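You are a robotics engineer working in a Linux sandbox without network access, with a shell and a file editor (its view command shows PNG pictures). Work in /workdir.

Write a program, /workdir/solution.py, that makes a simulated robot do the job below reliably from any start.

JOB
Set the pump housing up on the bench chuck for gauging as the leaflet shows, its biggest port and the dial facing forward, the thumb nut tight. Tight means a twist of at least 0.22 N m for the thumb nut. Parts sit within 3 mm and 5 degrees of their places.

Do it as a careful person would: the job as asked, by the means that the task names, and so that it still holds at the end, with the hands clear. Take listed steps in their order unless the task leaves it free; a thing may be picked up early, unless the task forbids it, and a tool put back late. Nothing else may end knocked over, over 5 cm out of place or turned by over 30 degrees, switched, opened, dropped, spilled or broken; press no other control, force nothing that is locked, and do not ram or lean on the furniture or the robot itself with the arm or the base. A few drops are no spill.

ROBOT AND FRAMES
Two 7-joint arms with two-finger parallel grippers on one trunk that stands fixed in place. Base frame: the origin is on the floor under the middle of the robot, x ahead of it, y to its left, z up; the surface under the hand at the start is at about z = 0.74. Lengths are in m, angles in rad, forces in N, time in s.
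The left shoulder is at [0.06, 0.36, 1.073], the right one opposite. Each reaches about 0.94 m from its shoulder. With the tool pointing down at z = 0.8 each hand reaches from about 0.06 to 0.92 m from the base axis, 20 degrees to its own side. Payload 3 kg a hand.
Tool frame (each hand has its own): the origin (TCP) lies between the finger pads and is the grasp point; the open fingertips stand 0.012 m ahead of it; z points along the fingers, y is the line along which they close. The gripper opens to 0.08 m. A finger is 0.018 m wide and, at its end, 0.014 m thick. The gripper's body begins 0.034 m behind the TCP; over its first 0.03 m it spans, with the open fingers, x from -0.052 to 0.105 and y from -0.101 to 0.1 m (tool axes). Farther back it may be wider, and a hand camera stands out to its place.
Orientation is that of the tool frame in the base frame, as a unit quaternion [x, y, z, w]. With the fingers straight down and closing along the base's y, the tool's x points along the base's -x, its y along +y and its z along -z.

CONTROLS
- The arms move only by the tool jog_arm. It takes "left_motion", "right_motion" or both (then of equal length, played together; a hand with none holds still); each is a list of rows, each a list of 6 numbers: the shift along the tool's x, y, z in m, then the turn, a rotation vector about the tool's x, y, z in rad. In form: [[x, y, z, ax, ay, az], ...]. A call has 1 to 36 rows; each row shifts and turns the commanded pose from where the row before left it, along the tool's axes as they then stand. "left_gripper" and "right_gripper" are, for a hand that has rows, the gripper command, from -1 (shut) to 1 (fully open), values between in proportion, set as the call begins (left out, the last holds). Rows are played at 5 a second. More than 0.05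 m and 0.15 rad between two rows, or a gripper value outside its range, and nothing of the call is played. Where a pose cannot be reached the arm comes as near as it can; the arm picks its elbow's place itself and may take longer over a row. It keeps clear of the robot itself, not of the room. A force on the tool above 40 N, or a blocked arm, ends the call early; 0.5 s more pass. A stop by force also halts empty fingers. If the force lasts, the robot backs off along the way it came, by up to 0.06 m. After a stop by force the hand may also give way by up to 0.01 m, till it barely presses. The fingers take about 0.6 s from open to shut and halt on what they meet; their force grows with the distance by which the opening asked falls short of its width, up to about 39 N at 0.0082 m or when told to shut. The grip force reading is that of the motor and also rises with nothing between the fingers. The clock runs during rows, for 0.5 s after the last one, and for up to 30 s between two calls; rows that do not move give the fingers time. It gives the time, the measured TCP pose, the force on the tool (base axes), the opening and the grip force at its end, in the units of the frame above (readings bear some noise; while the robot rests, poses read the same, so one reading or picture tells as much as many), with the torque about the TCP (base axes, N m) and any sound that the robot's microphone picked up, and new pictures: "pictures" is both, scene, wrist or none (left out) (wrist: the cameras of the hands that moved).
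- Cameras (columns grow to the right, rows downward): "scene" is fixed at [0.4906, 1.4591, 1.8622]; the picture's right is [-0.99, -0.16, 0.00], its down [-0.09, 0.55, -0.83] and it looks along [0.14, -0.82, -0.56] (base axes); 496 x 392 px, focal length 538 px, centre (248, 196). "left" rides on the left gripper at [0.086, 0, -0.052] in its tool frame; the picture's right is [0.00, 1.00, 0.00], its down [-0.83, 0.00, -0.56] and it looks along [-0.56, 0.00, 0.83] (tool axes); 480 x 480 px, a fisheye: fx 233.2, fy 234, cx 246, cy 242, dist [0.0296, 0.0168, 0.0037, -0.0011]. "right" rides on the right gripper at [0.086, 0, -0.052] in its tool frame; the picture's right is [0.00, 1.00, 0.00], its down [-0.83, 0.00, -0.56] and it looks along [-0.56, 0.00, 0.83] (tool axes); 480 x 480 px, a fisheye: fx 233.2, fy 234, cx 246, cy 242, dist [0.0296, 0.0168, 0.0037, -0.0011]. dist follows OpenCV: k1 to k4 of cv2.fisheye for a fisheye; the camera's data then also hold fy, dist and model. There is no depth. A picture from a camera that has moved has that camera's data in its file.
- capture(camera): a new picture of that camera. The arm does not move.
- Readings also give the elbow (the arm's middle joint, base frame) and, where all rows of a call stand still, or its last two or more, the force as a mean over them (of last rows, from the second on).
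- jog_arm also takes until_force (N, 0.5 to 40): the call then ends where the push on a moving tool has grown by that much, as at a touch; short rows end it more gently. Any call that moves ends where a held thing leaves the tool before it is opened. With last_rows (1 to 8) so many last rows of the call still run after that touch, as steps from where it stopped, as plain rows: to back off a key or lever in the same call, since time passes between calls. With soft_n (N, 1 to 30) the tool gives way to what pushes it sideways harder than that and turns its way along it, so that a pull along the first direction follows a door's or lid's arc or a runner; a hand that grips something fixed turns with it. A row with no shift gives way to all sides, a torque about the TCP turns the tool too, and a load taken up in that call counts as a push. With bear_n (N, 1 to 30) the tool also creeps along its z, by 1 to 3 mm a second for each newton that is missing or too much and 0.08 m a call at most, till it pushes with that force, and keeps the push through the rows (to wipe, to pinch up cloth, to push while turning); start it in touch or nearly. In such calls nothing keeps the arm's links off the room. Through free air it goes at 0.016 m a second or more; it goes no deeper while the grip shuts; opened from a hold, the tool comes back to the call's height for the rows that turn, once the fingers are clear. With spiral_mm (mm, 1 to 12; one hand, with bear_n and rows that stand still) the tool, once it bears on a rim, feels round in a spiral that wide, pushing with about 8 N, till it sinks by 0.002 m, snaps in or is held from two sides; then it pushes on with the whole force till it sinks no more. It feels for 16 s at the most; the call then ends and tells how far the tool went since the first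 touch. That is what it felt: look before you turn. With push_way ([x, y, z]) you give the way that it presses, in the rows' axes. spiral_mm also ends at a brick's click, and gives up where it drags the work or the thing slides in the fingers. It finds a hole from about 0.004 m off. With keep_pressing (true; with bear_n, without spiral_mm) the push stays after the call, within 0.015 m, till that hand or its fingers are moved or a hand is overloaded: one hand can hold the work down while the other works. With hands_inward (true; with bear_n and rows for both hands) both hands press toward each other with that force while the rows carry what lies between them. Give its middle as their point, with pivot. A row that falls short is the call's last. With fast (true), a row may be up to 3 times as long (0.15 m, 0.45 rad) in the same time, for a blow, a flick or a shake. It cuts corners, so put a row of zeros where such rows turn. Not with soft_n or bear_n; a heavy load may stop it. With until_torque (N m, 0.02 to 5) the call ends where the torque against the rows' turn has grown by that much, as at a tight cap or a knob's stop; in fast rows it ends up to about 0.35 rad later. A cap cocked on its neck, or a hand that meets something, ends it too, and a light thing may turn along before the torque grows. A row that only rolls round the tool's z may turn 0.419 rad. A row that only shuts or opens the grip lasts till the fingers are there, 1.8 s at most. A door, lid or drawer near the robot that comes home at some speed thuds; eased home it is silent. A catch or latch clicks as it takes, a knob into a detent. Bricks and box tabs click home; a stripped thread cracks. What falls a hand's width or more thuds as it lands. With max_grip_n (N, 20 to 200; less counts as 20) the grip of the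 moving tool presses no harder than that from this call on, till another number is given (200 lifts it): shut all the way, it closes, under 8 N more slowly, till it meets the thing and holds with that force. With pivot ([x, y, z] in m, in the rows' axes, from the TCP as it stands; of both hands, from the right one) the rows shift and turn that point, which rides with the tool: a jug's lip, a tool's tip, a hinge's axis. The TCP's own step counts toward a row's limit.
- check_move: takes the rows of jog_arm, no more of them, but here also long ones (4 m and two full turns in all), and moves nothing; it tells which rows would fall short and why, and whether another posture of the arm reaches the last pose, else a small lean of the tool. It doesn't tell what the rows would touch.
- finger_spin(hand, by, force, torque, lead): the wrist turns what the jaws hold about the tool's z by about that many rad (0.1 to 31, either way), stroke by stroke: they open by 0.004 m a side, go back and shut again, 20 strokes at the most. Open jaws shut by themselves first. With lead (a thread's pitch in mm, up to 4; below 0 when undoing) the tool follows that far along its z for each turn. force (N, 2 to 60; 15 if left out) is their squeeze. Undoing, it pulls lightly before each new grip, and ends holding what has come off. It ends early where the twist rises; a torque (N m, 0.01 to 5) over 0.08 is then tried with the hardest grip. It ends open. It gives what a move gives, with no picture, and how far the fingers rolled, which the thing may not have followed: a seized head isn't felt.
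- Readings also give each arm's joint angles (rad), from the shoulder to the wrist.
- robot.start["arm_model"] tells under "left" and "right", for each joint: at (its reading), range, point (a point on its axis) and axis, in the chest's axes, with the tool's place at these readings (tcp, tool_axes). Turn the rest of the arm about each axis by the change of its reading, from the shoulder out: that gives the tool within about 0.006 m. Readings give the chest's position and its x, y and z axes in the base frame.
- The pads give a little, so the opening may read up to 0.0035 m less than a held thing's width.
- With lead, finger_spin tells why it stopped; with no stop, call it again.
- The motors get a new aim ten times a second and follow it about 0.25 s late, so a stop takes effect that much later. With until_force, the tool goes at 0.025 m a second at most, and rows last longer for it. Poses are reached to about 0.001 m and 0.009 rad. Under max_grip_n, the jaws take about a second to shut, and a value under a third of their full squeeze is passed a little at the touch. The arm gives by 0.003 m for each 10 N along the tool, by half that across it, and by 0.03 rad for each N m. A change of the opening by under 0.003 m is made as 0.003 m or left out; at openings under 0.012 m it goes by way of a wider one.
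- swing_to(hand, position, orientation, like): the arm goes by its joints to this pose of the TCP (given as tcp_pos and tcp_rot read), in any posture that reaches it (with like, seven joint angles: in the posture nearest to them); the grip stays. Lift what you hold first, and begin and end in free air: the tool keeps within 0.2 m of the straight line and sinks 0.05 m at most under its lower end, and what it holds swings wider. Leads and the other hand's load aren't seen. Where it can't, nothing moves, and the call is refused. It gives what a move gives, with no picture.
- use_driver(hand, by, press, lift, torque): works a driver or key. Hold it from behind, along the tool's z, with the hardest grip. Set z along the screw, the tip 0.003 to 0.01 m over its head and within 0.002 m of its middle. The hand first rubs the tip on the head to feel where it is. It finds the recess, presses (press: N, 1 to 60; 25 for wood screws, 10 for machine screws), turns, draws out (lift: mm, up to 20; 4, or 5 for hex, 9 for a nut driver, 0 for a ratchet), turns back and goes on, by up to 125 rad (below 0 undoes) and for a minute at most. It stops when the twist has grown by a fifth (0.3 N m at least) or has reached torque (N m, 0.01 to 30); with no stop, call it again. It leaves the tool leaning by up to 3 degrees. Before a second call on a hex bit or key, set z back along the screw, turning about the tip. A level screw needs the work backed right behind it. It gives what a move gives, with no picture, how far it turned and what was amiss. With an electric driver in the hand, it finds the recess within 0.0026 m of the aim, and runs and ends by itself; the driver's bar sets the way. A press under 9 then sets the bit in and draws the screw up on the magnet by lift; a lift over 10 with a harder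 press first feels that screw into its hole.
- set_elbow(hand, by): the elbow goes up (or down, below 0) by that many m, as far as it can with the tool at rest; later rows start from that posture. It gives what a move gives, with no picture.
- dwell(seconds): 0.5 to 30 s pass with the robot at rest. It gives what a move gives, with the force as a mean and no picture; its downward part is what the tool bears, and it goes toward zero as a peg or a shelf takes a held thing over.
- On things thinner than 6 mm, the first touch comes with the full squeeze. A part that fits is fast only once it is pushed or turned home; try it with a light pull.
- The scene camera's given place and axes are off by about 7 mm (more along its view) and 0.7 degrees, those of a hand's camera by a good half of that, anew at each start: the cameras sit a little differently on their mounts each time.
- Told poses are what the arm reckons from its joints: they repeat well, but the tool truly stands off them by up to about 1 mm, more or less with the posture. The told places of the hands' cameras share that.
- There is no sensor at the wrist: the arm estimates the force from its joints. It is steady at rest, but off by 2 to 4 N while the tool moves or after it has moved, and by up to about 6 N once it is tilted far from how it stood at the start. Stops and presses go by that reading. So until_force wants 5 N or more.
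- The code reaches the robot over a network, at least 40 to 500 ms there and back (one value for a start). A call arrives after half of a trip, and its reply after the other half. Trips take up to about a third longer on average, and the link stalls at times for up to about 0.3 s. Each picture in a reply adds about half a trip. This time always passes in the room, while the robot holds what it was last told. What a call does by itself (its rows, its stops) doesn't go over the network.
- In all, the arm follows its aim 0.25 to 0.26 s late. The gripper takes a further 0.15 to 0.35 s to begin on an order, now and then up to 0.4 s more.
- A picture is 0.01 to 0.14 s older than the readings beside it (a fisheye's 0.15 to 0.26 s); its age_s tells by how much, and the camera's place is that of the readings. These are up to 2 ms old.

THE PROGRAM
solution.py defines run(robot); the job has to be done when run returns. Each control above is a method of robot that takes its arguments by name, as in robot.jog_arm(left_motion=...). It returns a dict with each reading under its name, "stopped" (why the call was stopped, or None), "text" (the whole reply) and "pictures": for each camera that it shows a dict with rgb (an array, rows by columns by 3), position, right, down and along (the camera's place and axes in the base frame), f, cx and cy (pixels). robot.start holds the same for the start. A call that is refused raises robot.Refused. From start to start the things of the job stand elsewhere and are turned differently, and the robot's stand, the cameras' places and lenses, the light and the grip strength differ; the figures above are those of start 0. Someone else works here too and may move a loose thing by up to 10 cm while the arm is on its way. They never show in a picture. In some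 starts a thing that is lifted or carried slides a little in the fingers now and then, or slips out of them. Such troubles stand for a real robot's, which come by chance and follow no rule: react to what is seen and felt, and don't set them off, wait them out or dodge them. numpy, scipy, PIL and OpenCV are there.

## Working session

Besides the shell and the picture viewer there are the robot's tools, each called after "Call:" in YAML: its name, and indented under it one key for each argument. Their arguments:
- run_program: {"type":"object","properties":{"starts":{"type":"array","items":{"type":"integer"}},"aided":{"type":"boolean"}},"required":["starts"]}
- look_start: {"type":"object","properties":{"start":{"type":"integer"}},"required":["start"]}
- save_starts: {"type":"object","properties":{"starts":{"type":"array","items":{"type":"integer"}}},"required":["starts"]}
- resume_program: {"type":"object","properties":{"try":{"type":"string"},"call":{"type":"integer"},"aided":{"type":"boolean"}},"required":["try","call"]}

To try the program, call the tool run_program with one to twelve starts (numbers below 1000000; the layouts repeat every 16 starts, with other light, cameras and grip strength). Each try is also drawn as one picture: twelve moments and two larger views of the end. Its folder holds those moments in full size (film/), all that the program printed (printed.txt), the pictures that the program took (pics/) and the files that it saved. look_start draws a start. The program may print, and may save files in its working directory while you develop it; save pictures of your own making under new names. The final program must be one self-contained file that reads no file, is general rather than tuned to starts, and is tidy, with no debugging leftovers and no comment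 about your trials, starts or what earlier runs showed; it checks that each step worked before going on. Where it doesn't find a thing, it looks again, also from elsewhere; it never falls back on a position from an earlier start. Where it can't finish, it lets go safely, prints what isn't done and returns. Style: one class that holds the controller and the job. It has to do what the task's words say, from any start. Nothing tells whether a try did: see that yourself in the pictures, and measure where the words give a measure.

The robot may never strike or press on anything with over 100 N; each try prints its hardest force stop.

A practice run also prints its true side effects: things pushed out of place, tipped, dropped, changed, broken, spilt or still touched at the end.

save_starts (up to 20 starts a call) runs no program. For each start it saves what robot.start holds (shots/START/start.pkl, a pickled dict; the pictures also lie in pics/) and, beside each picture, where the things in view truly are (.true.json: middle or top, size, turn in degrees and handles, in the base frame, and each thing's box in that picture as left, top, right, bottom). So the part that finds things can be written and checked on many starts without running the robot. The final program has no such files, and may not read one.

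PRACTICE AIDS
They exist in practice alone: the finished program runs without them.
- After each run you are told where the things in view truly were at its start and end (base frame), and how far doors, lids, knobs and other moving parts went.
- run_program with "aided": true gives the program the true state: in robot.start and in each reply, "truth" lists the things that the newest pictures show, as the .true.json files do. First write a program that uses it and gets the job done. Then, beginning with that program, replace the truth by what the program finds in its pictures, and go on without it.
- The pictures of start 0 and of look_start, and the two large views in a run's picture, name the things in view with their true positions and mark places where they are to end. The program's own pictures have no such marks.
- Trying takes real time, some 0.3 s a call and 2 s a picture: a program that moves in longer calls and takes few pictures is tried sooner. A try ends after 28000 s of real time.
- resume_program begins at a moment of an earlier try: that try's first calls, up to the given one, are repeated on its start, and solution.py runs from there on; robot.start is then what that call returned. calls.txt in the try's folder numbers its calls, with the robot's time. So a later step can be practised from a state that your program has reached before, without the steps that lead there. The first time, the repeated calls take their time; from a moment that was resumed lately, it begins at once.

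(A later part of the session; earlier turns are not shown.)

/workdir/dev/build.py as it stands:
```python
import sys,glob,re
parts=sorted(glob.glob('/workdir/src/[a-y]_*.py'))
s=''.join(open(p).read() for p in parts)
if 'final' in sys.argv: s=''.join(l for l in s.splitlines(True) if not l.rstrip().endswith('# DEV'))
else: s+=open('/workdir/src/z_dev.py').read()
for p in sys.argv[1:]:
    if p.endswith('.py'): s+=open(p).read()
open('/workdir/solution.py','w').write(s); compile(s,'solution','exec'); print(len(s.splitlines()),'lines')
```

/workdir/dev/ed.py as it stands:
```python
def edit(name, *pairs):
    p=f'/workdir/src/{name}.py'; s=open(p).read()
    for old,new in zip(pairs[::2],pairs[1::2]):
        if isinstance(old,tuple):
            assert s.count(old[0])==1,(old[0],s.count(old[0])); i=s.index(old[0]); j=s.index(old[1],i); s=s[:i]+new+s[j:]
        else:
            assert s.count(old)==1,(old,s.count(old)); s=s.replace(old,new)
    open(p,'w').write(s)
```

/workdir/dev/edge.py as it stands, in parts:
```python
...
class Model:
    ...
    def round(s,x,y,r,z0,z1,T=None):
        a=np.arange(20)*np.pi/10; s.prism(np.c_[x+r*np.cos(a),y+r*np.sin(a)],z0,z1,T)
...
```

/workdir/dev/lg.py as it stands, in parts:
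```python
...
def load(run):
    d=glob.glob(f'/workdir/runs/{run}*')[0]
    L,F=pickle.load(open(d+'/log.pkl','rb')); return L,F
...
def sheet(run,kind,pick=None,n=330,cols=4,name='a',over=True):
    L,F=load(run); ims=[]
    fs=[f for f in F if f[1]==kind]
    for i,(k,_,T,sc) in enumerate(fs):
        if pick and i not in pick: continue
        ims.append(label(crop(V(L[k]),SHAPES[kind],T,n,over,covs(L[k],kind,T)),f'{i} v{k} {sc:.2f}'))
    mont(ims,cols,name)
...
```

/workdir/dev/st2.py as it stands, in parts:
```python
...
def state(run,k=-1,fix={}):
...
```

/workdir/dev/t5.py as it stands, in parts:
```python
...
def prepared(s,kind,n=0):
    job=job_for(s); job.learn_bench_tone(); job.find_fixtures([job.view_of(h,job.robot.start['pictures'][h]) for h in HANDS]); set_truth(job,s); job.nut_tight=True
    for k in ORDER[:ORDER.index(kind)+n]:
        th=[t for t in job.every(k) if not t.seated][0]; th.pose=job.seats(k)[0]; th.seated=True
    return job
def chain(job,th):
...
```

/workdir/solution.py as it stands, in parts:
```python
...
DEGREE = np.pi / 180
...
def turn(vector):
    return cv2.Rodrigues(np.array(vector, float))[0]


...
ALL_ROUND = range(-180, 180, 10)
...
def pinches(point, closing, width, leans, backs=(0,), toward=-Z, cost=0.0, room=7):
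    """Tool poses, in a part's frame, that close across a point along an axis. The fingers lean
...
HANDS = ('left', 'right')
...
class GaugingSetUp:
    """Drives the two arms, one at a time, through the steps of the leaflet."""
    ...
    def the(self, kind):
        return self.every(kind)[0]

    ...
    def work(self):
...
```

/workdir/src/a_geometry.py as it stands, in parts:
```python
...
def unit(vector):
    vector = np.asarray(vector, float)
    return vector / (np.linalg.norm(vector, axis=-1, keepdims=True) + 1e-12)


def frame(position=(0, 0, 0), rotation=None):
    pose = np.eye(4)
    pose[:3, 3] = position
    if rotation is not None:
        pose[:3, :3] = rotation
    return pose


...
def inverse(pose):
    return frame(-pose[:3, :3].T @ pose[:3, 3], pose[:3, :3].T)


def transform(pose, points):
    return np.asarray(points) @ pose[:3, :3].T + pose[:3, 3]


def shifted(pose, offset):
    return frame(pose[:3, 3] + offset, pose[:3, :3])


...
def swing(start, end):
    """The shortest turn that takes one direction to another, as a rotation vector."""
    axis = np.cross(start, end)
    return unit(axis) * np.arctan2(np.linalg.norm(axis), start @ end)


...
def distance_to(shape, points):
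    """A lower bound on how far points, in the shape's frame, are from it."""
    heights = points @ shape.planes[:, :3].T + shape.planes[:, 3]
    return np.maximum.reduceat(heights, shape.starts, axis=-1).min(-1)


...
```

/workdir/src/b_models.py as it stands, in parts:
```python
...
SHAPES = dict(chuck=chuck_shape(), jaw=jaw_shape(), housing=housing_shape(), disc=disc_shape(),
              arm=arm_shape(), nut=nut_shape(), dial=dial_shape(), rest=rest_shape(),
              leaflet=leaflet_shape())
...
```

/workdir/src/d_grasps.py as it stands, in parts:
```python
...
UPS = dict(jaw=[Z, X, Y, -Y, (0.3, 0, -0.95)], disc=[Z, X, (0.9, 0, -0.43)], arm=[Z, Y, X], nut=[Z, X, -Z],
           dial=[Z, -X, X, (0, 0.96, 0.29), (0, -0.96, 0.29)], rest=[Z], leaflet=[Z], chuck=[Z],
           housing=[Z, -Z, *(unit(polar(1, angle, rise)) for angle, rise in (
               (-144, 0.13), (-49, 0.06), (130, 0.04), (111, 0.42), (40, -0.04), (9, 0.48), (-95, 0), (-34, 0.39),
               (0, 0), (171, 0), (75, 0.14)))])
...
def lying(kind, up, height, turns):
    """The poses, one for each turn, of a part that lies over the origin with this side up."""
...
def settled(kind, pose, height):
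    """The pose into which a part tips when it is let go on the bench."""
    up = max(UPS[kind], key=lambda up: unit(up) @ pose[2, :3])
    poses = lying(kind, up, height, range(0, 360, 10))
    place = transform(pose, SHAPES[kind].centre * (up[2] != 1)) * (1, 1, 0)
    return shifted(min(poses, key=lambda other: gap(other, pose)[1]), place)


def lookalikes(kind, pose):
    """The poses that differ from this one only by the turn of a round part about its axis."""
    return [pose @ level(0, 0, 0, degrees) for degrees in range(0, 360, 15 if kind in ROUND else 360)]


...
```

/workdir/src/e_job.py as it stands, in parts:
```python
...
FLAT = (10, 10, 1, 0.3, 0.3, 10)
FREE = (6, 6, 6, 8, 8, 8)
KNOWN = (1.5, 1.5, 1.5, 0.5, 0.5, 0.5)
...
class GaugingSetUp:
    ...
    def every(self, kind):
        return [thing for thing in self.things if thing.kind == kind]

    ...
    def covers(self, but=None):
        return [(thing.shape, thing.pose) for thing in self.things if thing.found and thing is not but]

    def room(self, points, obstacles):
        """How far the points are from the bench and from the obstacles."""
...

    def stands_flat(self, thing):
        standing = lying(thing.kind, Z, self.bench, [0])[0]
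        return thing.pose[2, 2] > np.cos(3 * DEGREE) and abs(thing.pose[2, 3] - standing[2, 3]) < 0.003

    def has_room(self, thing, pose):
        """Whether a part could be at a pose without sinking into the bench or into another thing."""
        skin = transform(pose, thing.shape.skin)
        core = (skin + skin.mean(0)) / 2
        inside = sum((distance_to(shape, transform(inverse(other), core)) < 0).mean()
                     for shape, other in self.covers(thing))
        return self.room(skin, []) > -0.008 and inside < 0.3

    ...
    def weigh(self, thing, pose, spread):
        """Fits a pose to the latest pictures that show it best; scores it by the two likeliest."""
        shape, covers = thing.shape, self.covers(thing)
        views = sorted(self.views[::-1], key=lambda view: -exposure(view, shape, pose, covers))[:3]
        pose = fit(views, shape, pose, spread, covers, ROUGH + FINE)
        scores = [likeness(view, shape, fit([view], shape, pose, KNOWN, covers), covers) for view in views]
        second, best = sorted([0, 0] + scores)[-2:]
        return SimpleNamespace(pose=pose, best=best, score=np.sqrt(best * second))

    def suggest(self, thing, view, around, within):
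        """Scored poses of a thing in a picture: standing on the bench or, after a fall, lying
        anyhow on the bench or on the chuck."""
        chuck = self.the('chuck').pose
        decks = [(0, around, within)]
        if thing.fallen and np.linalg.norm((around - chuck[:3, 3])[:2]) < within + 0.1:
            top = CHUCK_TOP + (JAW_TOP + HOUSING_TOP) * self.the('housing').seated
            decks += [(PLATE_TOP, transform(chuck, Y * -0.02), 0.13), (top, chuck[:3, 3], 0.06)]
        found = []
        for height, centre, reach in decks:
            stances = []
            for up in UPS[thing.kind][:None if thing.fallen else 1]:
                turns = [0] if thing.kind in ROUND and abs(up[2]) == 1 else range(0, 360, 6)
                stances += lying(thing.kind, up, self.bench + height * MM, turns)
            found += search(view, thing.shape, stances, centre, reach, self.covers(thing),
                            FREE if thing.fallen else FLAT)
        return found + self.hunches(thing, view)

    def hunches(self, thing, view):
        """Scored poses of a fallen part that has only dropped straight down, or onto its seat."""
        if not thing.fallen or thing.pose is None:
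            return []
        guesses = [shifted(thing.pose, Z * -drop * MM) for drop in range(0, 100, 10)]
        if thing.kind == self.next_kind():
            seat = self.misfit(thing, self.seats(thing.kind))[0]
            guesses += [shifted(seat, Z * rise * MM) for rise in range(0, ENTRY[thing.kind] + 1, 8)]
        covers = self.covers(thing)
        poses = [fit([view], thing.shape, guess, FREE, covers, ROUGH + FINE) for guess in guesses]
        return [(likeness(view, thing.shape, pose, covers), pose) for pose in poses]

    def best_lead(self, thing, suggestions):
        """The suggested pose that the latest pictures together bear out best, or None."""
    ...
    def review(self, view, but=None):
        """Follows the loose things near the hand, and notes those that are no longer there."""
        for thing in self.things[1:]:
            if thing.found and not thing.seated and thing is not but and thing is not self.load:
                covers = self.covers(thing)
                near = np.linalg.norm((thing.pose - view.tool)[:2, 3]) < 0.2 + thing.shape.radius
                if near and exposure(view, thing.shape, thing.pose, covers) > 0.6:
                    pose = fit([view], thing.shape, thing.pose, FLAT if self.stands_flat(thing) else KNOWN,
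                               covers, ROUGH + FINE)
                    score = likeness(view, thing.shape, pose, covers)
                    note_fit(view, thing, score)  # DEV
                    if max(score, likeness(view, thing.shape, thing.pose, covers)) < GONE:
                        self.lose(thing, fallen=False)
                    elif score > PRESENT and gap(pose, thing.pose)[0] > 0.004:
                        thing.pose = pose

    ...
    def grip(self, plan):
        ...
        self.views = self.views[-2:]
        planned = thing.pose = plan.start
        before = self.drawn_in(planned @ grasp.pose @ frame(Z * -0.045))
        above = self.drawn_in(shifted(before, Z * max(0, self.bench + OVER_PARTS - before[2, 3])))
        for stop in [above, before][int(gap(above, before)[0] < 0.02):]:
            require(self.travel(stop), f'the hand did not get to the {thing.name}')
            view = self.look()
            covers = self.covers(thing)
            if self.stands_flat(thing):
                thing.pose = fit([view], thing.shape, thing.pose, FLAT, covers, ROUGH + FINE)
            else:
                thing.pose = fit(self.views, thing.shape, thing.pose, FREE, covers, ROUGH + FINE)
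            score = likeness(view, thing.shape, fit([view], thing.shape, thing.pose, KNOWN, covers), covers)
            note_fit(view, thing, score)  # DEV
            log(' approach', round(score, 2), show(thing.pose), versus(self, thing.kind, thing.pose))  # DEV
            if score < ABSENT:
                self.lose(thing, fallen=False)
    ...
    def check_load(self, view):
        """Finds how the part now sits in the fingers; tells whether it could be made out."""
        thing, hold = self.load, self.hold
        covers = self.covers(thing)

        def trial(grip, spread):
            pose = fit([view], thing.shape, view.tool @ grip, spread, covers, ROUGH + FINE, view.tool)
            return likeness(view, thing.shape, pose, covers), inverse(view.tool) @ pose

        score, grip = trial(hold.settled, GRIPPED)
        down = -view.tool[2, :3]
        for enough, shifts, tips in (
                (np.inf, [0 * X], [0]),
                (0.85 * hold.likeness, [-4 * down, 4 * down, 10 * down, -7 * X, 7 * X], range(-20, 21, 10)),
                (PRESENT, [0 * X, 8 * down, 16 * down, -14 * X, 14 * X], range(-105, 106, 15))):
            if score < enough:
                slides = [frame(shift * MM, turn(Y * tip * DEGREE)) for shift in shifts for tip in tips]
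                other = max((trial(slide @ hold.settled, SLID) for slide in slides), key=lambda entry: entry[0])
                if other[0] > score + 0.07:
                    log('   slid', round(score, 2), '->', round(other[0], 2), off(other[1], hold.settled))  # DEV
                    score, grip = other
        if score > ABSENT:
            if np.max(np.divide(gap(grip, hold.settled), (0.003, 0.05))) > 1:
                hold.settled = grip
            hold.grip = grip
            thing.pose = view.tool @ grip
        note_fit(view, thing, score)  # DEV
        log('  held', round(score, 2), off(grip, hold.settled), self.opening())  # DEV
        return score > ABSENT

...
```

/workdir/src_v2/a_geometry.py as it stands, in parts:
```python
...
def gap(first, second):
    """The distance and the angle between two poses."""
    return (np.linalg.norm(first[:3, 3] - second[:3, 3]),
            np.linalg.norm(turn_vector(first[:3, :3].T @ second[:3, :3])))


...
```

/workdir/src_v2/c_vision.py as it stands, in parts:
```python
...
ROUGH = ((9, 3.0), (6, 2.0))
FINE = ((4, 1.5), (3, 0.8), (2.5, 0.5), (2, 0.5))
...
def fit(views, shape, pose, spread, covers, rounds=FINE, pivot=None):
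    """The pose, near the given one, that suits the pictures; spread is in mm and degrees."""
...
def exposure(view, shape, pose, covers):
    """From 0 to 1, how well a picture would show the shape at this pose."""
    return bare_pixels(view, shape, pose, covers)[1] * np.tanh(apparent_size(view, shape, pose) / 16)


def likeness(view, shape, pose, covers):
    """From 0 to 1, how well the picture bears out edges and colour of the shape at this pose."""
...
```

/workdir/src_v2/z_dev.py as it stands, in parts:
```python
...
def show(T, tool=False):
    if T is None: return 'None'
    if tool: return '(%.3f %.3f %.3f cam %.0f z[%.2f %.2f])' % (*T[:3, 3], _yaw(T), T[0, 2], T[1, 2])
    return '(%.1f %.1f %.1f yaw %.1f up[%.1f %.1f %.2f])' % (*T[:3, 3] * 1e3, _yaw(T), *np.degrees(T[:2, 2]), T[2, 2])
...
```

```bash
cd /workdir/dev; cat > t6.py <<'E'
from t5 import *
rng=np.random.default_rng(int(sys.argv[2])); t00=time.time(); n=bad=0
while time.time()-t00<480:
  kind=rng.choice(sys.argv[1].split(',')); s=int(rng.integers(16))
  job=prepared(s,kind,int(rng.integers(3)) if kind=='jaw' else 0); th=[t for t in job.every(kind) if not t.seated][0]; c=transform(th.pose,th.shape.centre)*(1,1,0)
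  for rep in range(4):
    up=UPS[kind][rng.integers(kind=='dial',len(UPS[kind]))] if rng.random()<0.7 or kind=='dial' else Z
    while True:
        p=c+np.r_[rng.normal(0,0.06,2),0]; P=shifted(lying(kind,up,0.74,[rng.uniform(0,360)])[0],p)
        if p[0]>0.5 and job.room(transform(P,th.shape.skin)+Z*0.002,job.covers(th))>0.0005: break
    th.pose=P; t0=time.time(); out=chain(job,th); n+=1
    if out[-1]!='OK' or 'x' in out or time.time()-t0>40:
        bad+=out[-1]!='OK'
        near=sorted((round(job.room(transform(P,th.shape.skin)+Z*0.002*0,[(t.shape,t.pose)]) if 0 else distance_to(t.shape,transform(inverse(t.pose)@P,th.shape.skin)).min()*1e3),t.kind) for t in job.things if t is not th)[:2]
        print(s,kind,np.round(up,1),show(P),near,' '.join(out),'%.0fs'%(time.time()-t0),flush=True)
print(n,'cases',bad,'bad')
E
(timeout 570 python3 t6.py jaw 1 > o1.txt 2>&1 &) ; timeout 570 python3 t6.py nut,nut,disc,arm,dial,housing 2 > o2.txt 2>&1; while pgrep -f t6.py >/dev/null; do sleep 3; done; cat o1.txt o2.txt
```

```text
7 jaw [ 0.3  0.  -1. ] (690 130 761 yaw -17) [(3, 'chuck'), (65, 'jaw')] x r4.8 [0.30.-1.] l3.5 [1.0.0.] r2.3 [0.0.1.]t l0.9 OK 7s
11 jaw [1. 0. 0.] (923 143 758 yaw 0) [(27, 'leaflet'), (63, 'chuck')] x x x x 1s
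14 jaw [ 0.3  0.  -1. ] (811 270 761 yaw 38) [(64, 'housing'), (72, 'jaw')] x x l4.5 [0.30.-1.] l3.8 [1.0.0.] l2.2 [0.0.1.]t l0.6 OK 8s
14 jaw [0. 0. 1.] (930 180 740 yaw 104) [(20, 'leaflet'), (65, 'jaw')] x x x x 1s
7 jaw [ 0.3  0.  -1. ] (687 135 761 yaw 4) [(15, 'chuck'), (62, 'jaw')] x l4.4 [0.30.-1.] l3.0 [1.0.0.] r2.3 [0.0.1.]t l0.9 OK 9s
4 jaw [ 0.3  0.  -1. ] (713 139 761 yaw 16) [(16, 'chuck'), (62, 'jaw')] x l4.2 [0.30.-1.] l4.1 [1.0.0.] l3.3 [0.0.1.]t l0.9 OK 12s
14 jaw [1. 0. 0.] (894 64 758 yaw 0) [(25, 'chuck'), (60, 'jaw')] x x x x 1s
160 cases 3 bad
2 nut [1. 0. 0.] (717 -319 756 yaw 0) [(15, 'rest'), (48, 'dial')] x x x x 4s
9 dial [1. 0. 0.] (1015 -256 752 yaw 0) [(74, 'rest'), (104, 'chuck')] x x x x 1s
4 dial [-1. -0. -0.] (928 -149 751 yaw 0) [(49, 'rest'), (57, 'chuck')] x x x x 0s
4 dial [1. 0. 0.] (928 -259 752 yaw 0) [(23, 'rest'), (122, 'chuck')] x x x x 1s
4 dial [0.  1.  0.3] (870 -314 768 yaw 78) [(41, 'rest'), (188, 'chuck')] x x x x 0s
13 nut [1. 0. 0.] (792 -163 756 yaw 0) [(24, 'chuck'), (35, 'rest')] x x x x 7s
0 dial [ 0.  -1.   0.3] (923 -304 768 yaw -161) [(68, 'rest'), (122, 'chuck')] x x x x 0s
0 dial [ 0.  -1.   0.3] (903 -216 768 yaw -168) [(43, 'chuck'), (66, 'rest')] x x x x 0s
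0 dial [0.  1.  0.3] (883 -360 768 yaw 45) [(3, 'rest'), (196, 'chuck')] x x x x 0s
3 dial [-1. -0. -0.] (837 -214 751 yaw 0) [(4, 'rest'), (30, 'chuck')] x x x x 2s
6 dial [0.  1.  0.3] (987 -376 768 yaw 13) [(90, 'rest'), (147, 'leaflet')] x x x x 0s
9 dial [ 0.  -1.   0.3] (984 -87 768 yaw -85) [(7, 'leaflet'), (64, 'chuck')] x x x x 0s
9 dial [-1. -0. -0.] (944 -268 751 yaw 0) [(23, 'rest'), (127, 'chuck')] x x x x 0s
7 dial [0.  1.  0.3] (896 -285 768 yaw -65) [(10, 'rest'), (82, 'leaflet')] x x x x 0s
7 dial [ 0.  -1.   0.3] (908 -365 768 yaw -180) [(44, 'rest'), (100, 'leaflet')] x x x x 0s
4 dial [ 0.  -1.   0.3] (892 -265 768 yaw -24) [(16, 'rest'), (124, 'chuck')] x x x x 0s
4 dial [1. 0. 0.] (910 -344 752 yaw 0) [(51, 'rest'), (193, 'chuck')] x x x x 0s
7 disc [ 0.9  0.  -0.4] (588 -110 780 yaw -8) [(21, 'chuck'), (75, 'arm')] x x x r4.4 [1.0.0.] r2.0 OK 2s
164 cases 17 bad
```

```bash
cd /workdir/dev; cat > p5.py <<'E'
from ed import edit
edit('d_grasps',
"    for x in (0, 48, 96):\n        grasps['arm']","""    grasps['nut'] += pinches(Z * 14, Z, 28.1, range(-45, 46, 5), (1, 4), -X, 0.3, 5)
    for angle, toward in product(range(0, 180, 15), (X, -X)):
        grasps['dial'] += pinches((0, 0, 0), turn(X * angle * DEGREE) @ Y, 55, range(-45, 46, 15), (5, 10), toward, 0, 5)
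    grasps['dial'] += pinches((0, 0, 0), X, 23, ALL_ROUND[::2], (3, 10), cost=0.3)
    for x in (0, 48, 96):
        grasps['arm']""")
E
python3 p5.py; sed -i 's/GRASPS\[\(.*\)\]+TURNING_GRASPS\[\1\]/ALL_GRASPS[\1]/' st2.py
cat > mkres.py <<'E'
# builds solution.py that goes on from the state of an earlier try:  mkres.py RUN view 'python statements'
import base64,zlib,os
from st2 import *
run=sys.argv[1]; k=int(sys.argv[2]); job=state(run,k); L,F=load(run)
if len(sys.argv)>3: exec(sys.argv[3])
start=pickle.load(open('/workdir/shots/%d/start.pkl'%(int(run.split('start')[1])%16),'rb'))
keep={key:start[key] for key in ('arm_model','chest position','left_joint angles','right_joint angles')}
datum={}
for e in L[14:]:
    datum[e['hand']]=[P for kk,P in e['things'] if kk=='chuck'][0]
for h in HANDS: datum.setdefault(h,job.the('chuck').pose)
S=dict(keep=keep,mount={e['hand']:e['mount'] for e in L},tone={e['hand']:e['tone'] for e in L},datum=datum,spots=job.spots,bench=job.bench,hand=job.hand,
  things=[(t.pose,t.found,t.fallen,t.seated) for t in job.things],tight=job.the('nut').seated)
print([(t.kind,t.found,t.seated) for t in job.things if not t.found or t.seated])
open('x_res.py','w').write('''
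def _resume(robot):
    import base64, zlib
    S = _pickle.loads(zlib.decompress(base64.b64decode(%r)))
    now = dict(robot.start); robot.start = {**now, **S['keep']}
    job = GaugingSetUp(robot); job.state = now
    job.mount, job.bench_tone, job.datum, job.spots, job.bench, job.hand, job.nut_tight = (S[k] for k in 'mount tone datum spots bench hand tight'.split())
    for t, s in zip(job.things, S['things']): t.pose, t.found, t.fallen, t.seated = s
    job.get_bearings = lambda: None
    job.work()
_run = _resume
'''%base64.b64encode(zlib.compress(pickle.dumps(S))).decode())
os.system('python3 build.py x_res.py')
E
python3 mkres.py 016_start37 -1 "
for t in job.every('jaw'):
    if not t.seated: t.found=False; t.fallen=True; t.pose=level(0.68,0.19,0.8)
"; tail -2 ../runs/016_start37/calls.txt ../runs/016_start45/calls.txt ../runs/016_start38/calls.txt| cut -c1-150
```

```text
1722 lines
[('jaw', True, True), ('jaw', False, False), ('jaw', False, False)]tail: option used in invalid context -- 2
```

Call:
resume_program:
  try: "016_start37"
  call: 94
  aided: true

```text
start 37: the program ran to its end; ended at 1075 s after 301 calls; force stops 0; side effects: none; picture: runs/017_start37/film.png
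truly, at the start (base frame, m): top jaw middle [0.624, 0.223, 0.754], turned -98.0 degrees; top jaw middle [0.694, 0.147, 0.754], turned -87.0 degrees; top jaw middle [0.71, 0.222, 0.754], turned -51.0 degrees; pump housing middle [0.832, 0.374, 0.784], turned -55.0 degrees; setting disc middle [0.597, -0.113, 0.775], turned -72.0 degrees; gauge arm middle [0.779, -0.231, 0.747], turned -101.0 degrees; dial gauge middle [0.856, -0.3, 0.802], turned -83.0 degrees; thumb nut middle [0.618, -0.196, 0.754], turned -89.0 degrees
truly, at the end (base frame, m): top jaw middle [0.775, 0.046, 0.827], turned 60.0 degrees; top jaw middle [0.775, -0.006, 0.827], turned -60.0 degrees; top jaw middle [0.73, 0.02, 0.827], turned 180.0 degrees; pump housing middle [0.758, 0.019, 0.874], turned -103.0 degrees; setting disc middle [0.761, 0.02, 0.899], turned 97.0 degrees; gauge arm middle [0.76, -0.029, 0.972], turned -90.0 degrees; dial gauge middle [0.76, 0.02, 0.991], turned -90.0 degrees; thumb nut middle [0.76, -0.077, 0.993], turned -115.0 degrees
Setback: the top jaw slipped out of the fingers.
Setback: the fingers cannot get at the top jaw.
Setback: the setting disc slipped out of the fingers.
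The set-up is complete.
real s 1210 cpu 74 views 94
```

```bash
cd /workdir; grep -v "view " runs/017_start37/log.txt | grep -vE "^ +(base|hover|judge jaw False)" | cut -c1-165 | awk '/PLAN housing/{exit} {print}'
```

```text
   leads jaw 0.00/0.65 0.00/0.68 0.00/0.65 0.00/0.61
   leads jaw 0.34/0.61 0.33/0.62 0.33/0.58 0.53/0.58
   leads jaw 0.64/0.68 0.61/0.62 0.51/0.55 0.55/0.61
  found jaw 0.64 (665.1 80.2 749.1 yaw -98.8 up[-56.5 8.7 -0.05]) truth [0.65, 0.075, 0.75] yaw 81.0 tilt 90 d [ 0.1  0.6 -1.6]
   leads jaw 0.67/0.69 0.63/0.66 0.61/0.64
   leads jaw 0.61/0.65 0.62/0.62 0.57/0.61 0.54/0.58 0.62/0.64
  found jaw 0.62 (841.3 287.5 744.1 yaw 168.6 up[10.6 55.0 0.21]) truth [0.835, 0.298, 0.75] yaw -12.0 tilt 90 d [ 2.2  4.4 -3.1]
PLAN jaw right False 3.62 pick (0.651 0.076 0.758 cam 172 z[0.46 -0.08]) place (0.590 0.221 0.758 cam -0 z[0.68 0.00]) t 322.2
 approach 0.7 (665.1 79.4 749.8 yaw -98.6 up[-56.6 8.6 -0.03]) truth [0.65, 0.075, 0.75] yaw 81.0 tilt 90 d [ 0.1 -0.3 -0.7]
 approach 0.65 (664.9 79.5 750.2 yaw -98.6 up[-56.6 8.6 -0.03]) truth [0.65, 0.075, 0.75] yaw 81.0 tilt 90 d [-0.1 -0.2 -0.3]
 gripped 49.5 33.4 [-0.36 -0.17 -0.39 | -0.0 -0.1 0.1]
  held 0.62 [0.00 0.00 0.00 | 0.0 0.0 0.0] 49.5
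  held 0.73 [0.05 -0.27 -0.13 | 0.3 0.7 0.3] 49.5
  held 0.74 [0.06 -0.26 -0.14 | 0.3 0.7 0.3] 49.5
  released 0.86 0.0 (593.4 214.2 739.4 yaw 89.5 up[0.0 0.8 1.00])
  released 0.87 0.86 (593.4 214.3 740.3 yaw 89.5 up[0.1 0.4 1.00])
  released 0.89 0.88 (593.5 214.2 740.0 yaw 89.4 up[0.1 0.5 1.00])
PLAN jaw left True 1.05 pick (0.594 0.217 0.757 cam 89 z[0.00 0.33]) place (0.726 0.021 0.829 cam 0 z[0.34 0.00]) t 376.2
 approach 0.75 (593.9 214.4 739.5 yaw 89.7 up[0.1 0.5 1.00]) truth [0.594, 0.221, 0.754] yaw -90.0 tilt 0 d [-0.1  0.4 -0.5]
 approach 0.74 (593.4 214.5 739.2 yaw 89.7 up[0.1 0.5 1.00]) truth [0.594, 0.221, 0.754] yaw -90.0 tilt 0 d [-0.6  0.5 -0.7]
 gripped 20.7 32.7 [1.00 0.30 0.60 | -0.1 0.3 0.0]
  held 0.71 [0.06 0.71 0.09 | 0.0 0.3 0.2] 20.7
   SOUND heard thud
   stopped: stopped in row 9 (left hand): the held thing left the tool; the commanded pose is now the measured o
  LOST jaw fallen True
SETBACK the top jaw slipped out of the fingers t 404.7
   leads jaw 0.00/0.80 0.00/0.75 0.00/0.65 0.00/0.58
   leads jaw 0.77/0.81 0.66/0.66 0.54/0.55 0.42/0.46
  found jaw 0.77 (588.9 218.5 738.8 yaw 53.3 up[-0.8 2.3 1.00]) truth [0.593, 0.224, 0.754] yaw -126.0 tilt 0 d [-0.2  0.6 -1.3]
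PLAN jaw left True 0.66 pick (0.592 0.224 0.756 cam 53 z[-0.09 -0.18]) place (0.776 -0.006 0.829 cam 120 z[0.09 -0.15]) t 424.1
 approach 0.83 (588.6 218.1 738.6 yaw 54.6 up[-0.9 2.3 1.00]) truth [0.593, 0.224, 0.754] yaw -126.0 tilt 0 d [-0.7  0.2 -1.4]
 approach 0.66 (588.4 217.6 738.8 yaw 54.4 up[-0.8 2.2 1.00]) truth [0.593, 0.224, 0.754] yaw -126.0 tilt 0 d [-0.8 -0.2 -1.3]
 gripped 20.7 32.5 [0.44 -0.10 0.60 | -0.1 0.2 0.0]
  held 0.65 [0.82 -0.01 -0.17 | 0.4 2.4 -0.0] 20.7
   slid 0.49 -> 0.6 [2.96 0.10 -3.28 | 1.4 1.7 -0.3]
  held 0.6 [0.00 0.00 0.00 | 0.0 0.0 0.0] 20.7
  held 0.62 [-0.21 0.05 0.22 | 0.0 -0.7 -0.0] 20.7
  down [0.35 -0.13 12.15 | 0.1 -0.1 0.2] [0.7, 1.1, 1.1]
  press {} [0.73 -0.38 12.06 | -0.1 -0.4 0.2] [-2.0, 2.6, 8.5]
   stopped: stopped in row 6 (left hand): it sank and bears again, or is held from two sides; the commanded pose
  press {'spiral_mm': 4} [-0.98 2.23 2.14 | -0.0 0.3 -0.1] [-1.1, -0.2, 0.8]
  press {} [-0.92 2.18 2.15 | -0.2 0.4 -0.1] [-4.6, 1.9, 9.0]
  released 0.67 0.0 (778.7 -10.3 812.6 yaw 120.1 up[-0.5 0.1 1.00])
  judge jaw True [-0.20 0.97 0.48 | -0.1 -0.7 -0.1] truth [0.775, -0.006, 0.827] yaw -60.0 tilt 0 d [ 0.1  1.7 -0.4]
  LOST jaw fallen False
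SETBACK the fingers cannot get at the top jaw t 466.3
   leads jaw 0.00/0.69 0.00/0.64 0.00/0.61
   leads jaw 0.52/0.55 0.53/0.67 0.43/0.58 0.53/0.67 0.49/0.62
   leads jaw 0.53/0.67 0.32/0.43 0.16/0.20 0.23/0.24 0.09/0.12
  found jaw 0.53 (837.9 287.0 749.2 yaw 168.5 up[11.2 54.4 0.24]) truth [0.835, 0.298, 0.75] yaw -12.0 tilt 90 d [-1.1  3.7  2.7]
PLAN jaw left False 3.99 pick (0.832 0.291 0.761 cam 78 z[0.09 0.48]) place (0.680 0.252 0.760 cam 90 z[0.00 0.26]) t 487.0
 approach 0.62 (837.9 284.2 749.7 yaw 167.6 up[12.3 55.9 -0.03]) truth [0.835, 0.298, 0.75] yaw -12.0 tilt 90 d [-0.8  1.4 -0.6]
 approach 0.57 (837.9 283.9 749.5 yaw 167.4 up[12.4 55.9 -0.05]) truth [0.835, 0.298, 0.75] yaw -12.0 tilt 90 d [-0.7  1.1 -0.9]
 gripped 49.2 32.7 [0.89 0.11 -0.29 | -0.3 0.3 -0.2]
   slid 0.15 -> 0.54 [-7.79 0.27 -4.19 | -0.8 -44.4 1.0]
  held 0.54 [0.00 0.00 0.00 | 0.0 0.0 0.0] 49.2
   travel failed False (0.681 0.257 0.788 cam 90 z[-0.02 0.60]) (0.833 0.291 0.785 cam 77 z[0.02 0.21]) [0.017, 1.166, 0.206, 0.97, -0.463, 1.066, -1.461]
  released 0.14 0.0 (839.1 281.7 762.2 yaw 160.8 up[-11.9 12.6 -0.95])
  released 0.21 0.17 (837.0 284.5 767.0 yaw 157.8 up[-13.6 12.9 -0.95])
  released 0.18 0.15 (842.4 285.2 762.5 yaw 160.7 up[-21.8 7.0 -0.92])
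  LOST jaw fallen True
   leads jaw 0.00/0.66 0.00/0.59 0.00/0.56 0.00/0.56
   leads jaw 0.53/0.63 0.48/0.65 0.48/0.66 0.46/0.58 0.41/0.55
   leads jaw 0.53/0.65 0.30/0.41 0.23/0.25 0.12/0.13
  found jaw 0.53 (837.0 282.8 752.2 yaw 166.7 up[12.8 55.3 -0.14]) truth [0.835, 0.298, 0.75] yaw -13.0 tilt 90 d [-1.5 -0.   0.6]
PLAN jaw left False 4.51 pick (0.831 0.287 0.761 cam 75 z[0.07 0.45]) place (0.674 0.250 0.758 cam 60 z[0.29 0.50]) t 539.4
 approach 0.61 (837.9 283.1 750.4 yaw 166.7 up[13.1 55.7 -0.05]) truth [0.835, 0.298, 0.75] yaw -13.0 tilt 90 d [-0.6  0.4 -0.2]
 approach 0.58 (837.9 282.9 750.0 yaw 166.4 up[13.3 55.6 -0.06]) truth [0.835, 0.298, 0.75] yaw -13.0 tilt 90 d [-0.6  0.2 -0.6]
 gripped 49.2 33.3 [0.18 -0.54 -0.26 | -0.2 -0.1 -0.1]
  held 0.55 [0.17 0.20 0.38 | -0.3 2.0 0.3] 49.2
   slid 0.55 -> 0.65 [-3.78 -0.71 0.40 | 0.1 -13.3 0.8]
  held 0.65 [0.00 0.00 0.00 | 0.0 0.0 0.0] 49.2
  held 0.66 [0.08 -0.03 0.25 | -0.0 0.3 -0.1] 49.2
  released 0.57 0.0 (683.6 248.3 749.1 yaw 150.2 up[28.4 49.7 -0.02])
  released 0.64 0.6 (683.7 248.2 749.6 yaw 150.4 up[28.3 49.8 -0.01])
  released 0.65 0.59 (683.7 248.1 749.8 yaw 150.5 up[28.2 49.9 -0.00])
PLAN jaw left False 3.66 pick (0.684 0.262 0.760 cam 61 z[-0.22 -0.36]) place (0.675 0.269 0.758 cam -60 z[0.34 -0.59]) t 581.0
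 approach 0.66 (684.2 248.0 749.2 yaw 150.3 up[28.4 49.8 0.01]) truth [0.685, 0.263, 0.75] yaw -30.0 tilt 90 d [ 0.2  0.7 -0.6]
 approach 0.58 (684.2 248.0 749.4 yaw 150.5 up[28.2 49.9 0.01]) truth [0.685, 0.263, 0.75] yaw -30.0 tilt 90 d [ 0.1  0.7 -0.5]
 gripped 49.5 32.9 [-0.04 0.37 0.31 | -0.3 0.0 -0.1]
  held 0.56 [-0.21 -0.57 -0.06 | 0.4 -1.0 -0.4] 49.5
  held 0.63 [0.00 0.00 0.00 | 0.0 0.0 0.0] 49.5
  held 0.64 [0.02 -0.17 0.06 | 0.2 0.4 0.2] 49.5
  released 0.89 0.0 (668.4 264.9 738.1 yaw 29.9 up[3.1 0.6 1.00])
  released 0.82 0.81 (668.8 265.9 739.6 yaw 30.2 up[2.0 -3.1 1.00])
  released 0.85 0.84 (669.0 265.3 739.5 yaw 29.9 up[1.0 -0.6 1.00])
PLAN jaw left True 1.71 pick (0.672 0.266 0.757 cam 30 z[0.28 0.18]) place (0.726 0.021 0.829 cam 0 z[0.34 0.00]) t 628.6
 approach 0.74 (668.7 265.0 739.2 yaw 29.7 up[1.1 -0.6 1.00]) truth [0.675, 0.267, 0.754] yaw -151.0 tilt 0 d [-0.   1.3 -0.8]
 approach 0.81 (669.0 264.9 739.2 yaw 29.4 up[1.1 -0.6 1.00]) truth [0.675, 0.267, 0.754] yaw -151.0 tilt 0 d [ 0.2  1.1 -0.8]
 gripped 20.7 33.3 [-0.49 0.15 0.86 | -0.0 -0.1 -0.1]
  held 0.76 [0.03 -0.35 -0.13 | -0.3 -0.0 -0.0] 20.7
  held 0.78 [-0.02 -0.31 -0.13 | -0.3 -0.0 -0.1] 20.7
  held 0.76 [-0.03 -0.41 -0.12 | -0.2 -0.0 -0.0] 20.7
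  down [0.10 -0.20 7.58 | 0.2 0.0 0.1] [0.5, 1.2, -1.6]
  press {} [0.07 -0.10 -0.22 | 0.2 0.1 0.1] [-1.8, 2.4, 9.1]
  released 0.76 0.0 (722.9 20.8 811.0 yaw 0.5 up[1.5 -0.5 1.00])
  judge jaw True [-0.37 0.17 -1.24 | 0.5 1.3 0.3] truth [0.73, 0.02, 0.827] yaw 180.0 tilt 0 d [ 0.2  0.7 -2.1]
```

```bash
cd /workdir/dev; python3 -c "
from lg import *
L,F=load('017_start37'); fs=[f for f in F if f[1]=='jaw']
print([(i,f[0],round(f[3],2)) for i,f in enumerate(fs)])
idx=[i for i,f in enumerate(fs) if 46<L[f[0]]['opening']<62 and np.linalg.norm((f[2]-L[f[0]]['tool'])[:3,3])<0.08]
print(idx); sheet('017_start37','jaw',idx[:15],290,5)"
```

```text
[(0, 3, np.float64(0.57)), (1, 5, np.float64(0.7)), (2, 6, np.float64(0.65)), (3, 7, np.float64(0.62)), (4, 8, np.float64(0.73)), (5, 9, np.float64(0.74)), (6, 13, np.float64(0.75)), (7, 14, np.float64(0.74)), (8, 15, np.float64(0.71)), (9, 18, np.float64(0.83)), (10, 19, np.float64(0.66)), (11, 20, np.float64(0.65)), (12, 21, np.float64(0.6)), (13, 22, np.float64(0.62)), (14, 27, np.float64(0.62)), (15, 28, np.float64(0.57)), (16, 29, np.float64(0.54)), (17, 36, np.float64(0.61)), (18, 37, np.float64(0.58)), (19, 38, np.float64(0.55)), (20, 39, np.float64(0.65)), (21, 40, np.float64(0.66)), (22, 44, np.float64(0.66)), (23, 45, np.float64(0.58)), (24, 46, np.float64(0.56)), (25, 47, np.float64(0.63)), (26, 48, np.float64(0.64)), (27, 52, np.float64(0.74)), (28, 53, np.float64(0.81)), (29, 54, np.float64(0.76)), (30, 55, np.float64(0.78)), (31, 56, np.float64(0.76))]
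[2, 3, 4, 5, 15, 16, 18, 19, 20, 21, 23, 24, 25, 26]
```

View /workdir/pics/a.png

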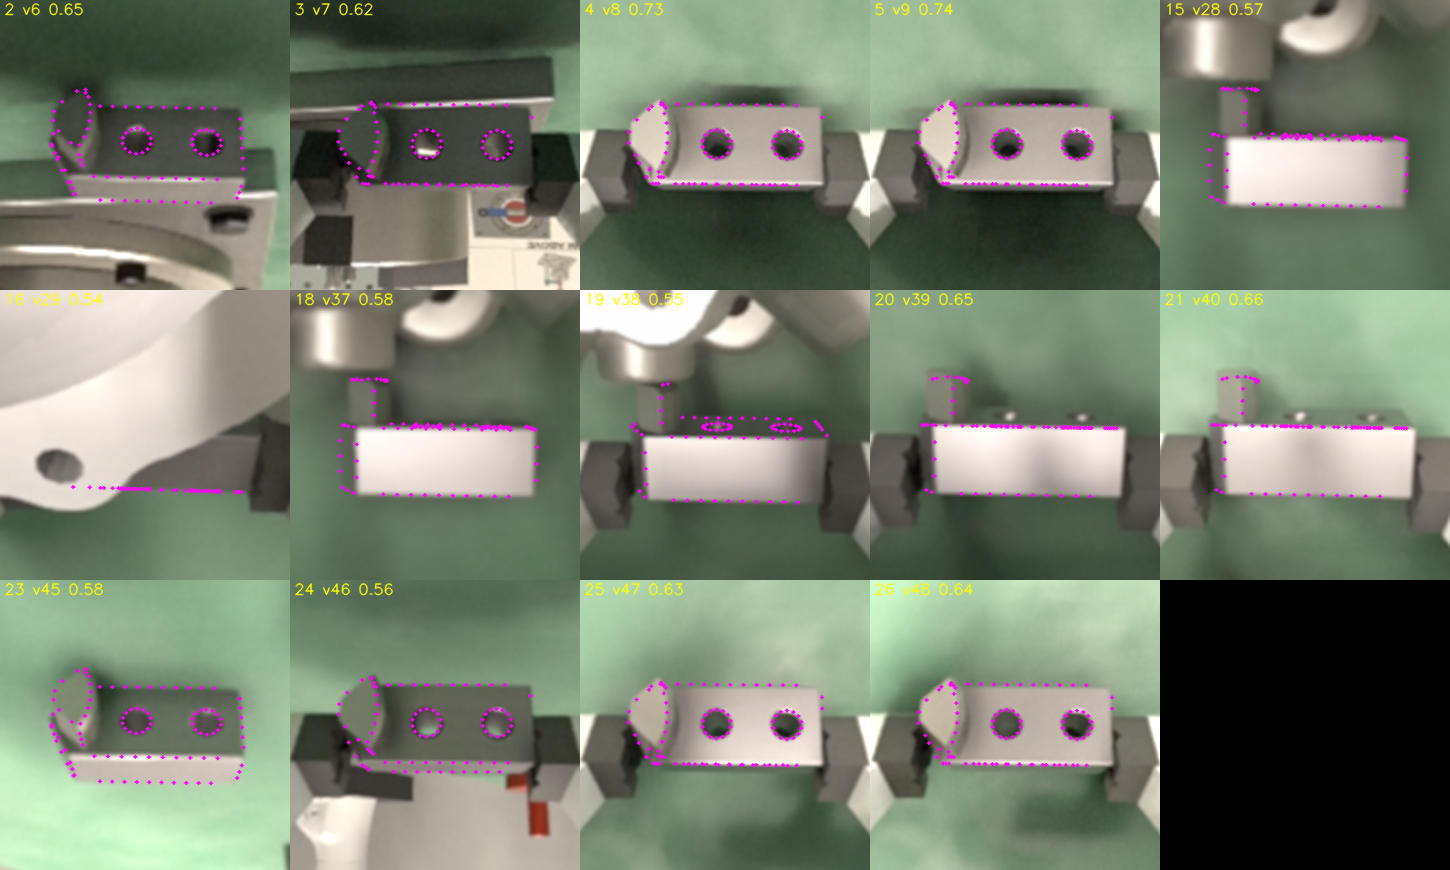

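```bash
cd /workdir/dev; cat > p6.py <<'E'
from ed import edit
edit('d_grasps',
("    up = max(UPS[kind], key","def lookalikes"),
'''    pose, up = max(product(lookalikes(kind, pose), UPS[kind]), key=lambda pair: pair[0][2, :3] @ unit(pair[1]))
    rotation = turn(swing(pose[:3, :3] @ unit(up), Z)) @ pose[:3, :3]
    place = transform(pose, SHAPES[kind].centre) - rotation @ SHAPES[kind].centre
    return frame((*place[:2], lying(kind, up, height, [0])[0][2, 3]), rotation)


''')
edit('e_job',
("    def stands_flat(self","    def has_room"),
'''    def lies_flat(self, thing):
        tipping = (settled(thing.kind, thing.pose, self.bench) - thing.pose)[2]
        return np.linalg.norm(tipping[:3]) < 0.03 and abs(tipping[3]) < 0.003

''',
"FLAT if self.stands_flat(thing) else KNOWN","FLAT if self.lies_flat(thing) else KNOWN",
"            if self.stands_flat(thing):","            if self.lies_flat(thing):",
("        pose = fit(views, shape, pose, spread, covers, ROUGH + FINE)\n        scores","    def suggest"),
'''
        def lead(guess, spread):
            pose = fit(views, shape, guess, spread, covers, ROUGH + FINE)
            scores = [likeness(view, shape, fit([view], shape, pose, KNOWN, covers), covers) for view in views]
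            second, best = sorted([0, 0] + scores)[-2:]
            return SimpleNamespace(pose=pose, best=best, score=np.sqrt(best * second))

        found = lead(pose, spread)
        flat = settled(thing.kind, found.pose, self.bench)
        if spread == FREE and abs(flat - found.pose)[2, 3] < 0.012:
            on_bench = lead(flat, FLAT)
            if on_bench.best + on_bench.score > found.best + found.score - 0.08:
                return on_bench
        return found

''',
"""        \"\"\"Fits a pose to the latest pictures that show it best; scores it by the two likeliest.\"\"\"""",
"""        \"\"\"Fits a pose to the latest pictures that show it best and scores it by the two likeliest.
        A pose flat on the bench is preferred to a tilted one that is hardly likelier.\"\"\"""",
"""        covers = self.covers(thing)

        def trial(""","""        covers = self.covers(thing)
        if exposure(view, thing.shape, thing.pose, covers) < 0.5 * exposure(view, thing.shape, thing.pose, []):
            return False

        def trial(""",
"if other[0] > score + 0.07:","if other[0] > score + 0.06 + 0.4 * min(0.3, gap(other[1], hold.settled)[1]):")
E
python3 p6.py; python3 mkres.py 016_start45 -1 "
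t=job.the('nut'); t.found=False; t.fallen=True; t.pose=level(0.6,-0.25,0.8)
for k in ORDER[:6]:
    for t in job.every(k): t.seated=True
"
```

```text
1735 lines
[('housing', True, True), ('disc', True, True), ('arm', True, True), ('jaw', True, True), ('jaw', True, True), ('jaw', True, True), ('nut', False, False)]
```

Call:
resume_program:
  try: "016_start45"
  call: 174
  aided: true

```text
start 45: the program ran to its end; ended at 726 s after 112 calls; force stops 0; side effects: none; picture: runs/018_start45/film.png
truly, at the start (base frame, m): top jaw middle [0.601, 0.142, 0.754], turned -105.0 degrees; top jaw middle [0.662, 0.134, 0.754], turned -79.0 degrees; top jaw middle [0.744, 0.14, 0.754], turned -95.0 degrees; pump housing middle [0.747, 0.359, 0.784], turned -69.0 degrees; setting disc middle [0.612, -0.055, 0.775], turned -92.0 degrees; gauge arm middle [0.746, -0.19, 0.747], turned -85.0 degrees; dial gauge middle [0.826, -0.243, 0.802], turned -94.0 degrees; thumb nut middle [0.665, -0.198, 0.754], turned -80.0 degrees; gauge rest middle [0.826, -0.243, 0.765], turned -94.0 degrees
truly, at the end (base frame, m): top jaw middle [0.775, 0.046, 0.827], turned 60.0 degrees; top jaw middle [0.73, 0.02, 0.827], turned -180.0 degrees; top jaw middle [0.775, -0.006, 0.827], turned -59.0 degrees; pump housing middle [0.757, 0.02, 0.874], turned -102.0 degrees; setting disc middle [0.76, 0.021, 0.899], turned -93.0 degrees; gauge arm middle [0.76, -0.029, 0.972], turned -90.0 degrees; dial gauge middle [0.76, 0.02, 0.991], turned -90.0 degrees; thumb nut middle [0.76, -0.077, 0.993], turned 22.0 degrees
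Setback: something has been moved.
The set-up is complete.
real s 575 cpu 46 views 38
```

```bash
cd /workdir; ls; ls src dev; wc -l src/*; cat dev/build.py; cat dev/sum.sh
```

```text
dev
pics
runs
shots
solution.py
src
src_v1
src_v2
start0
dev:
base.py
build.py
cam.py
col.py
dial.pkl
e1.py
e2.py
e3.py
e4.py
e5.py
ed.py
edge.py
found0.pkl
found16.pkl
g1.py
g2.py
g3.py
g4.py
g5.py
g6.py
hous.pkl
lg.py
m1.py
m2.py
m3.py
m4.py
m5.py
m6.py
mkres.py
o1.txt
o2.txt
p1.py
p2.py
p3.py
p4.py
p5.py
p6.py
par.pkl
par2.pkl
pf.py
st.py
st2.py
sum.sh
sv.py
t1.py
t2.py
t3.py
t4.py
t5.py
t6.py
v1.py
v2.py
v3.py
v4.py
v5.py
v6.py
v7.py
x_res.py
x_show.py
x_show2.py

src:
a_geometry.py
b_models.py
c_vision.py
d_grasps.py
e_job.py
z_dev.py
  179 src/a_geometry.py
  145 src/b_models.py
  297 src/c_vision.py
  120 src/d_grasps.py
  932 src/e_job.py
   51 src/z_dev.py
 1724 total
import sys,glob,re
parts=sorted(glob.glob('/workdir/src/[a-y]_*.py'))
s=''.join(open(p).read() for p in parts)
if 'final' in sys.argv: s=''.join(l for l in s.splitlines(True) if not l.rstrip().endswith('# DEV'))
else: s+=open('/workdir/src/z_dev.py').read()
for p in sys.argv[1:]:
    if p.endswith('.py'): s+=open(p).read()
open('/workdir/solution.py','w').write(s); compile(s,'solution','exec'); print(len(s.splitlines()),'lines')
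#!/bin/bash
# brief anomalies of runs
for d in /workdir/runs/$1*; do echo "== $(basename $d)"; grep -E "LOST|SETBACK|slid|failed|stopped|spiral|Traceback|Error|SOUND" $d/log.txt | grep -v "rose to the torque" | cut -c1-${2:-150}
python3 - $d <<'P'
import sys,re
t=open(sys.argv[1]+'/log.txt').read()
f=lambda p:[float(x) for x in re.findall(p,t)]
print('  min approach',min(f(r'approach ([\d.]+)'),default=0),'held',min(f(r'held ([\d.]+)'),default=0),'released',min(f(r'released ([\d.]+)'),default=0),'found',min(f(r'found \w+ ([\d.]+)'),default=0),'grip',max(f(r'gripped [\d.]+ ([\d.]+)'),default=0),'base',[(k,float(s)) for k,s in re.findall(r'base (\w+) ([\d.]+)',t) if float(s)<0.45],'spins',t.count(' spin '),'insp',re.findall(r'inspect (\w+ [\d.]+)',t))
P
done
```

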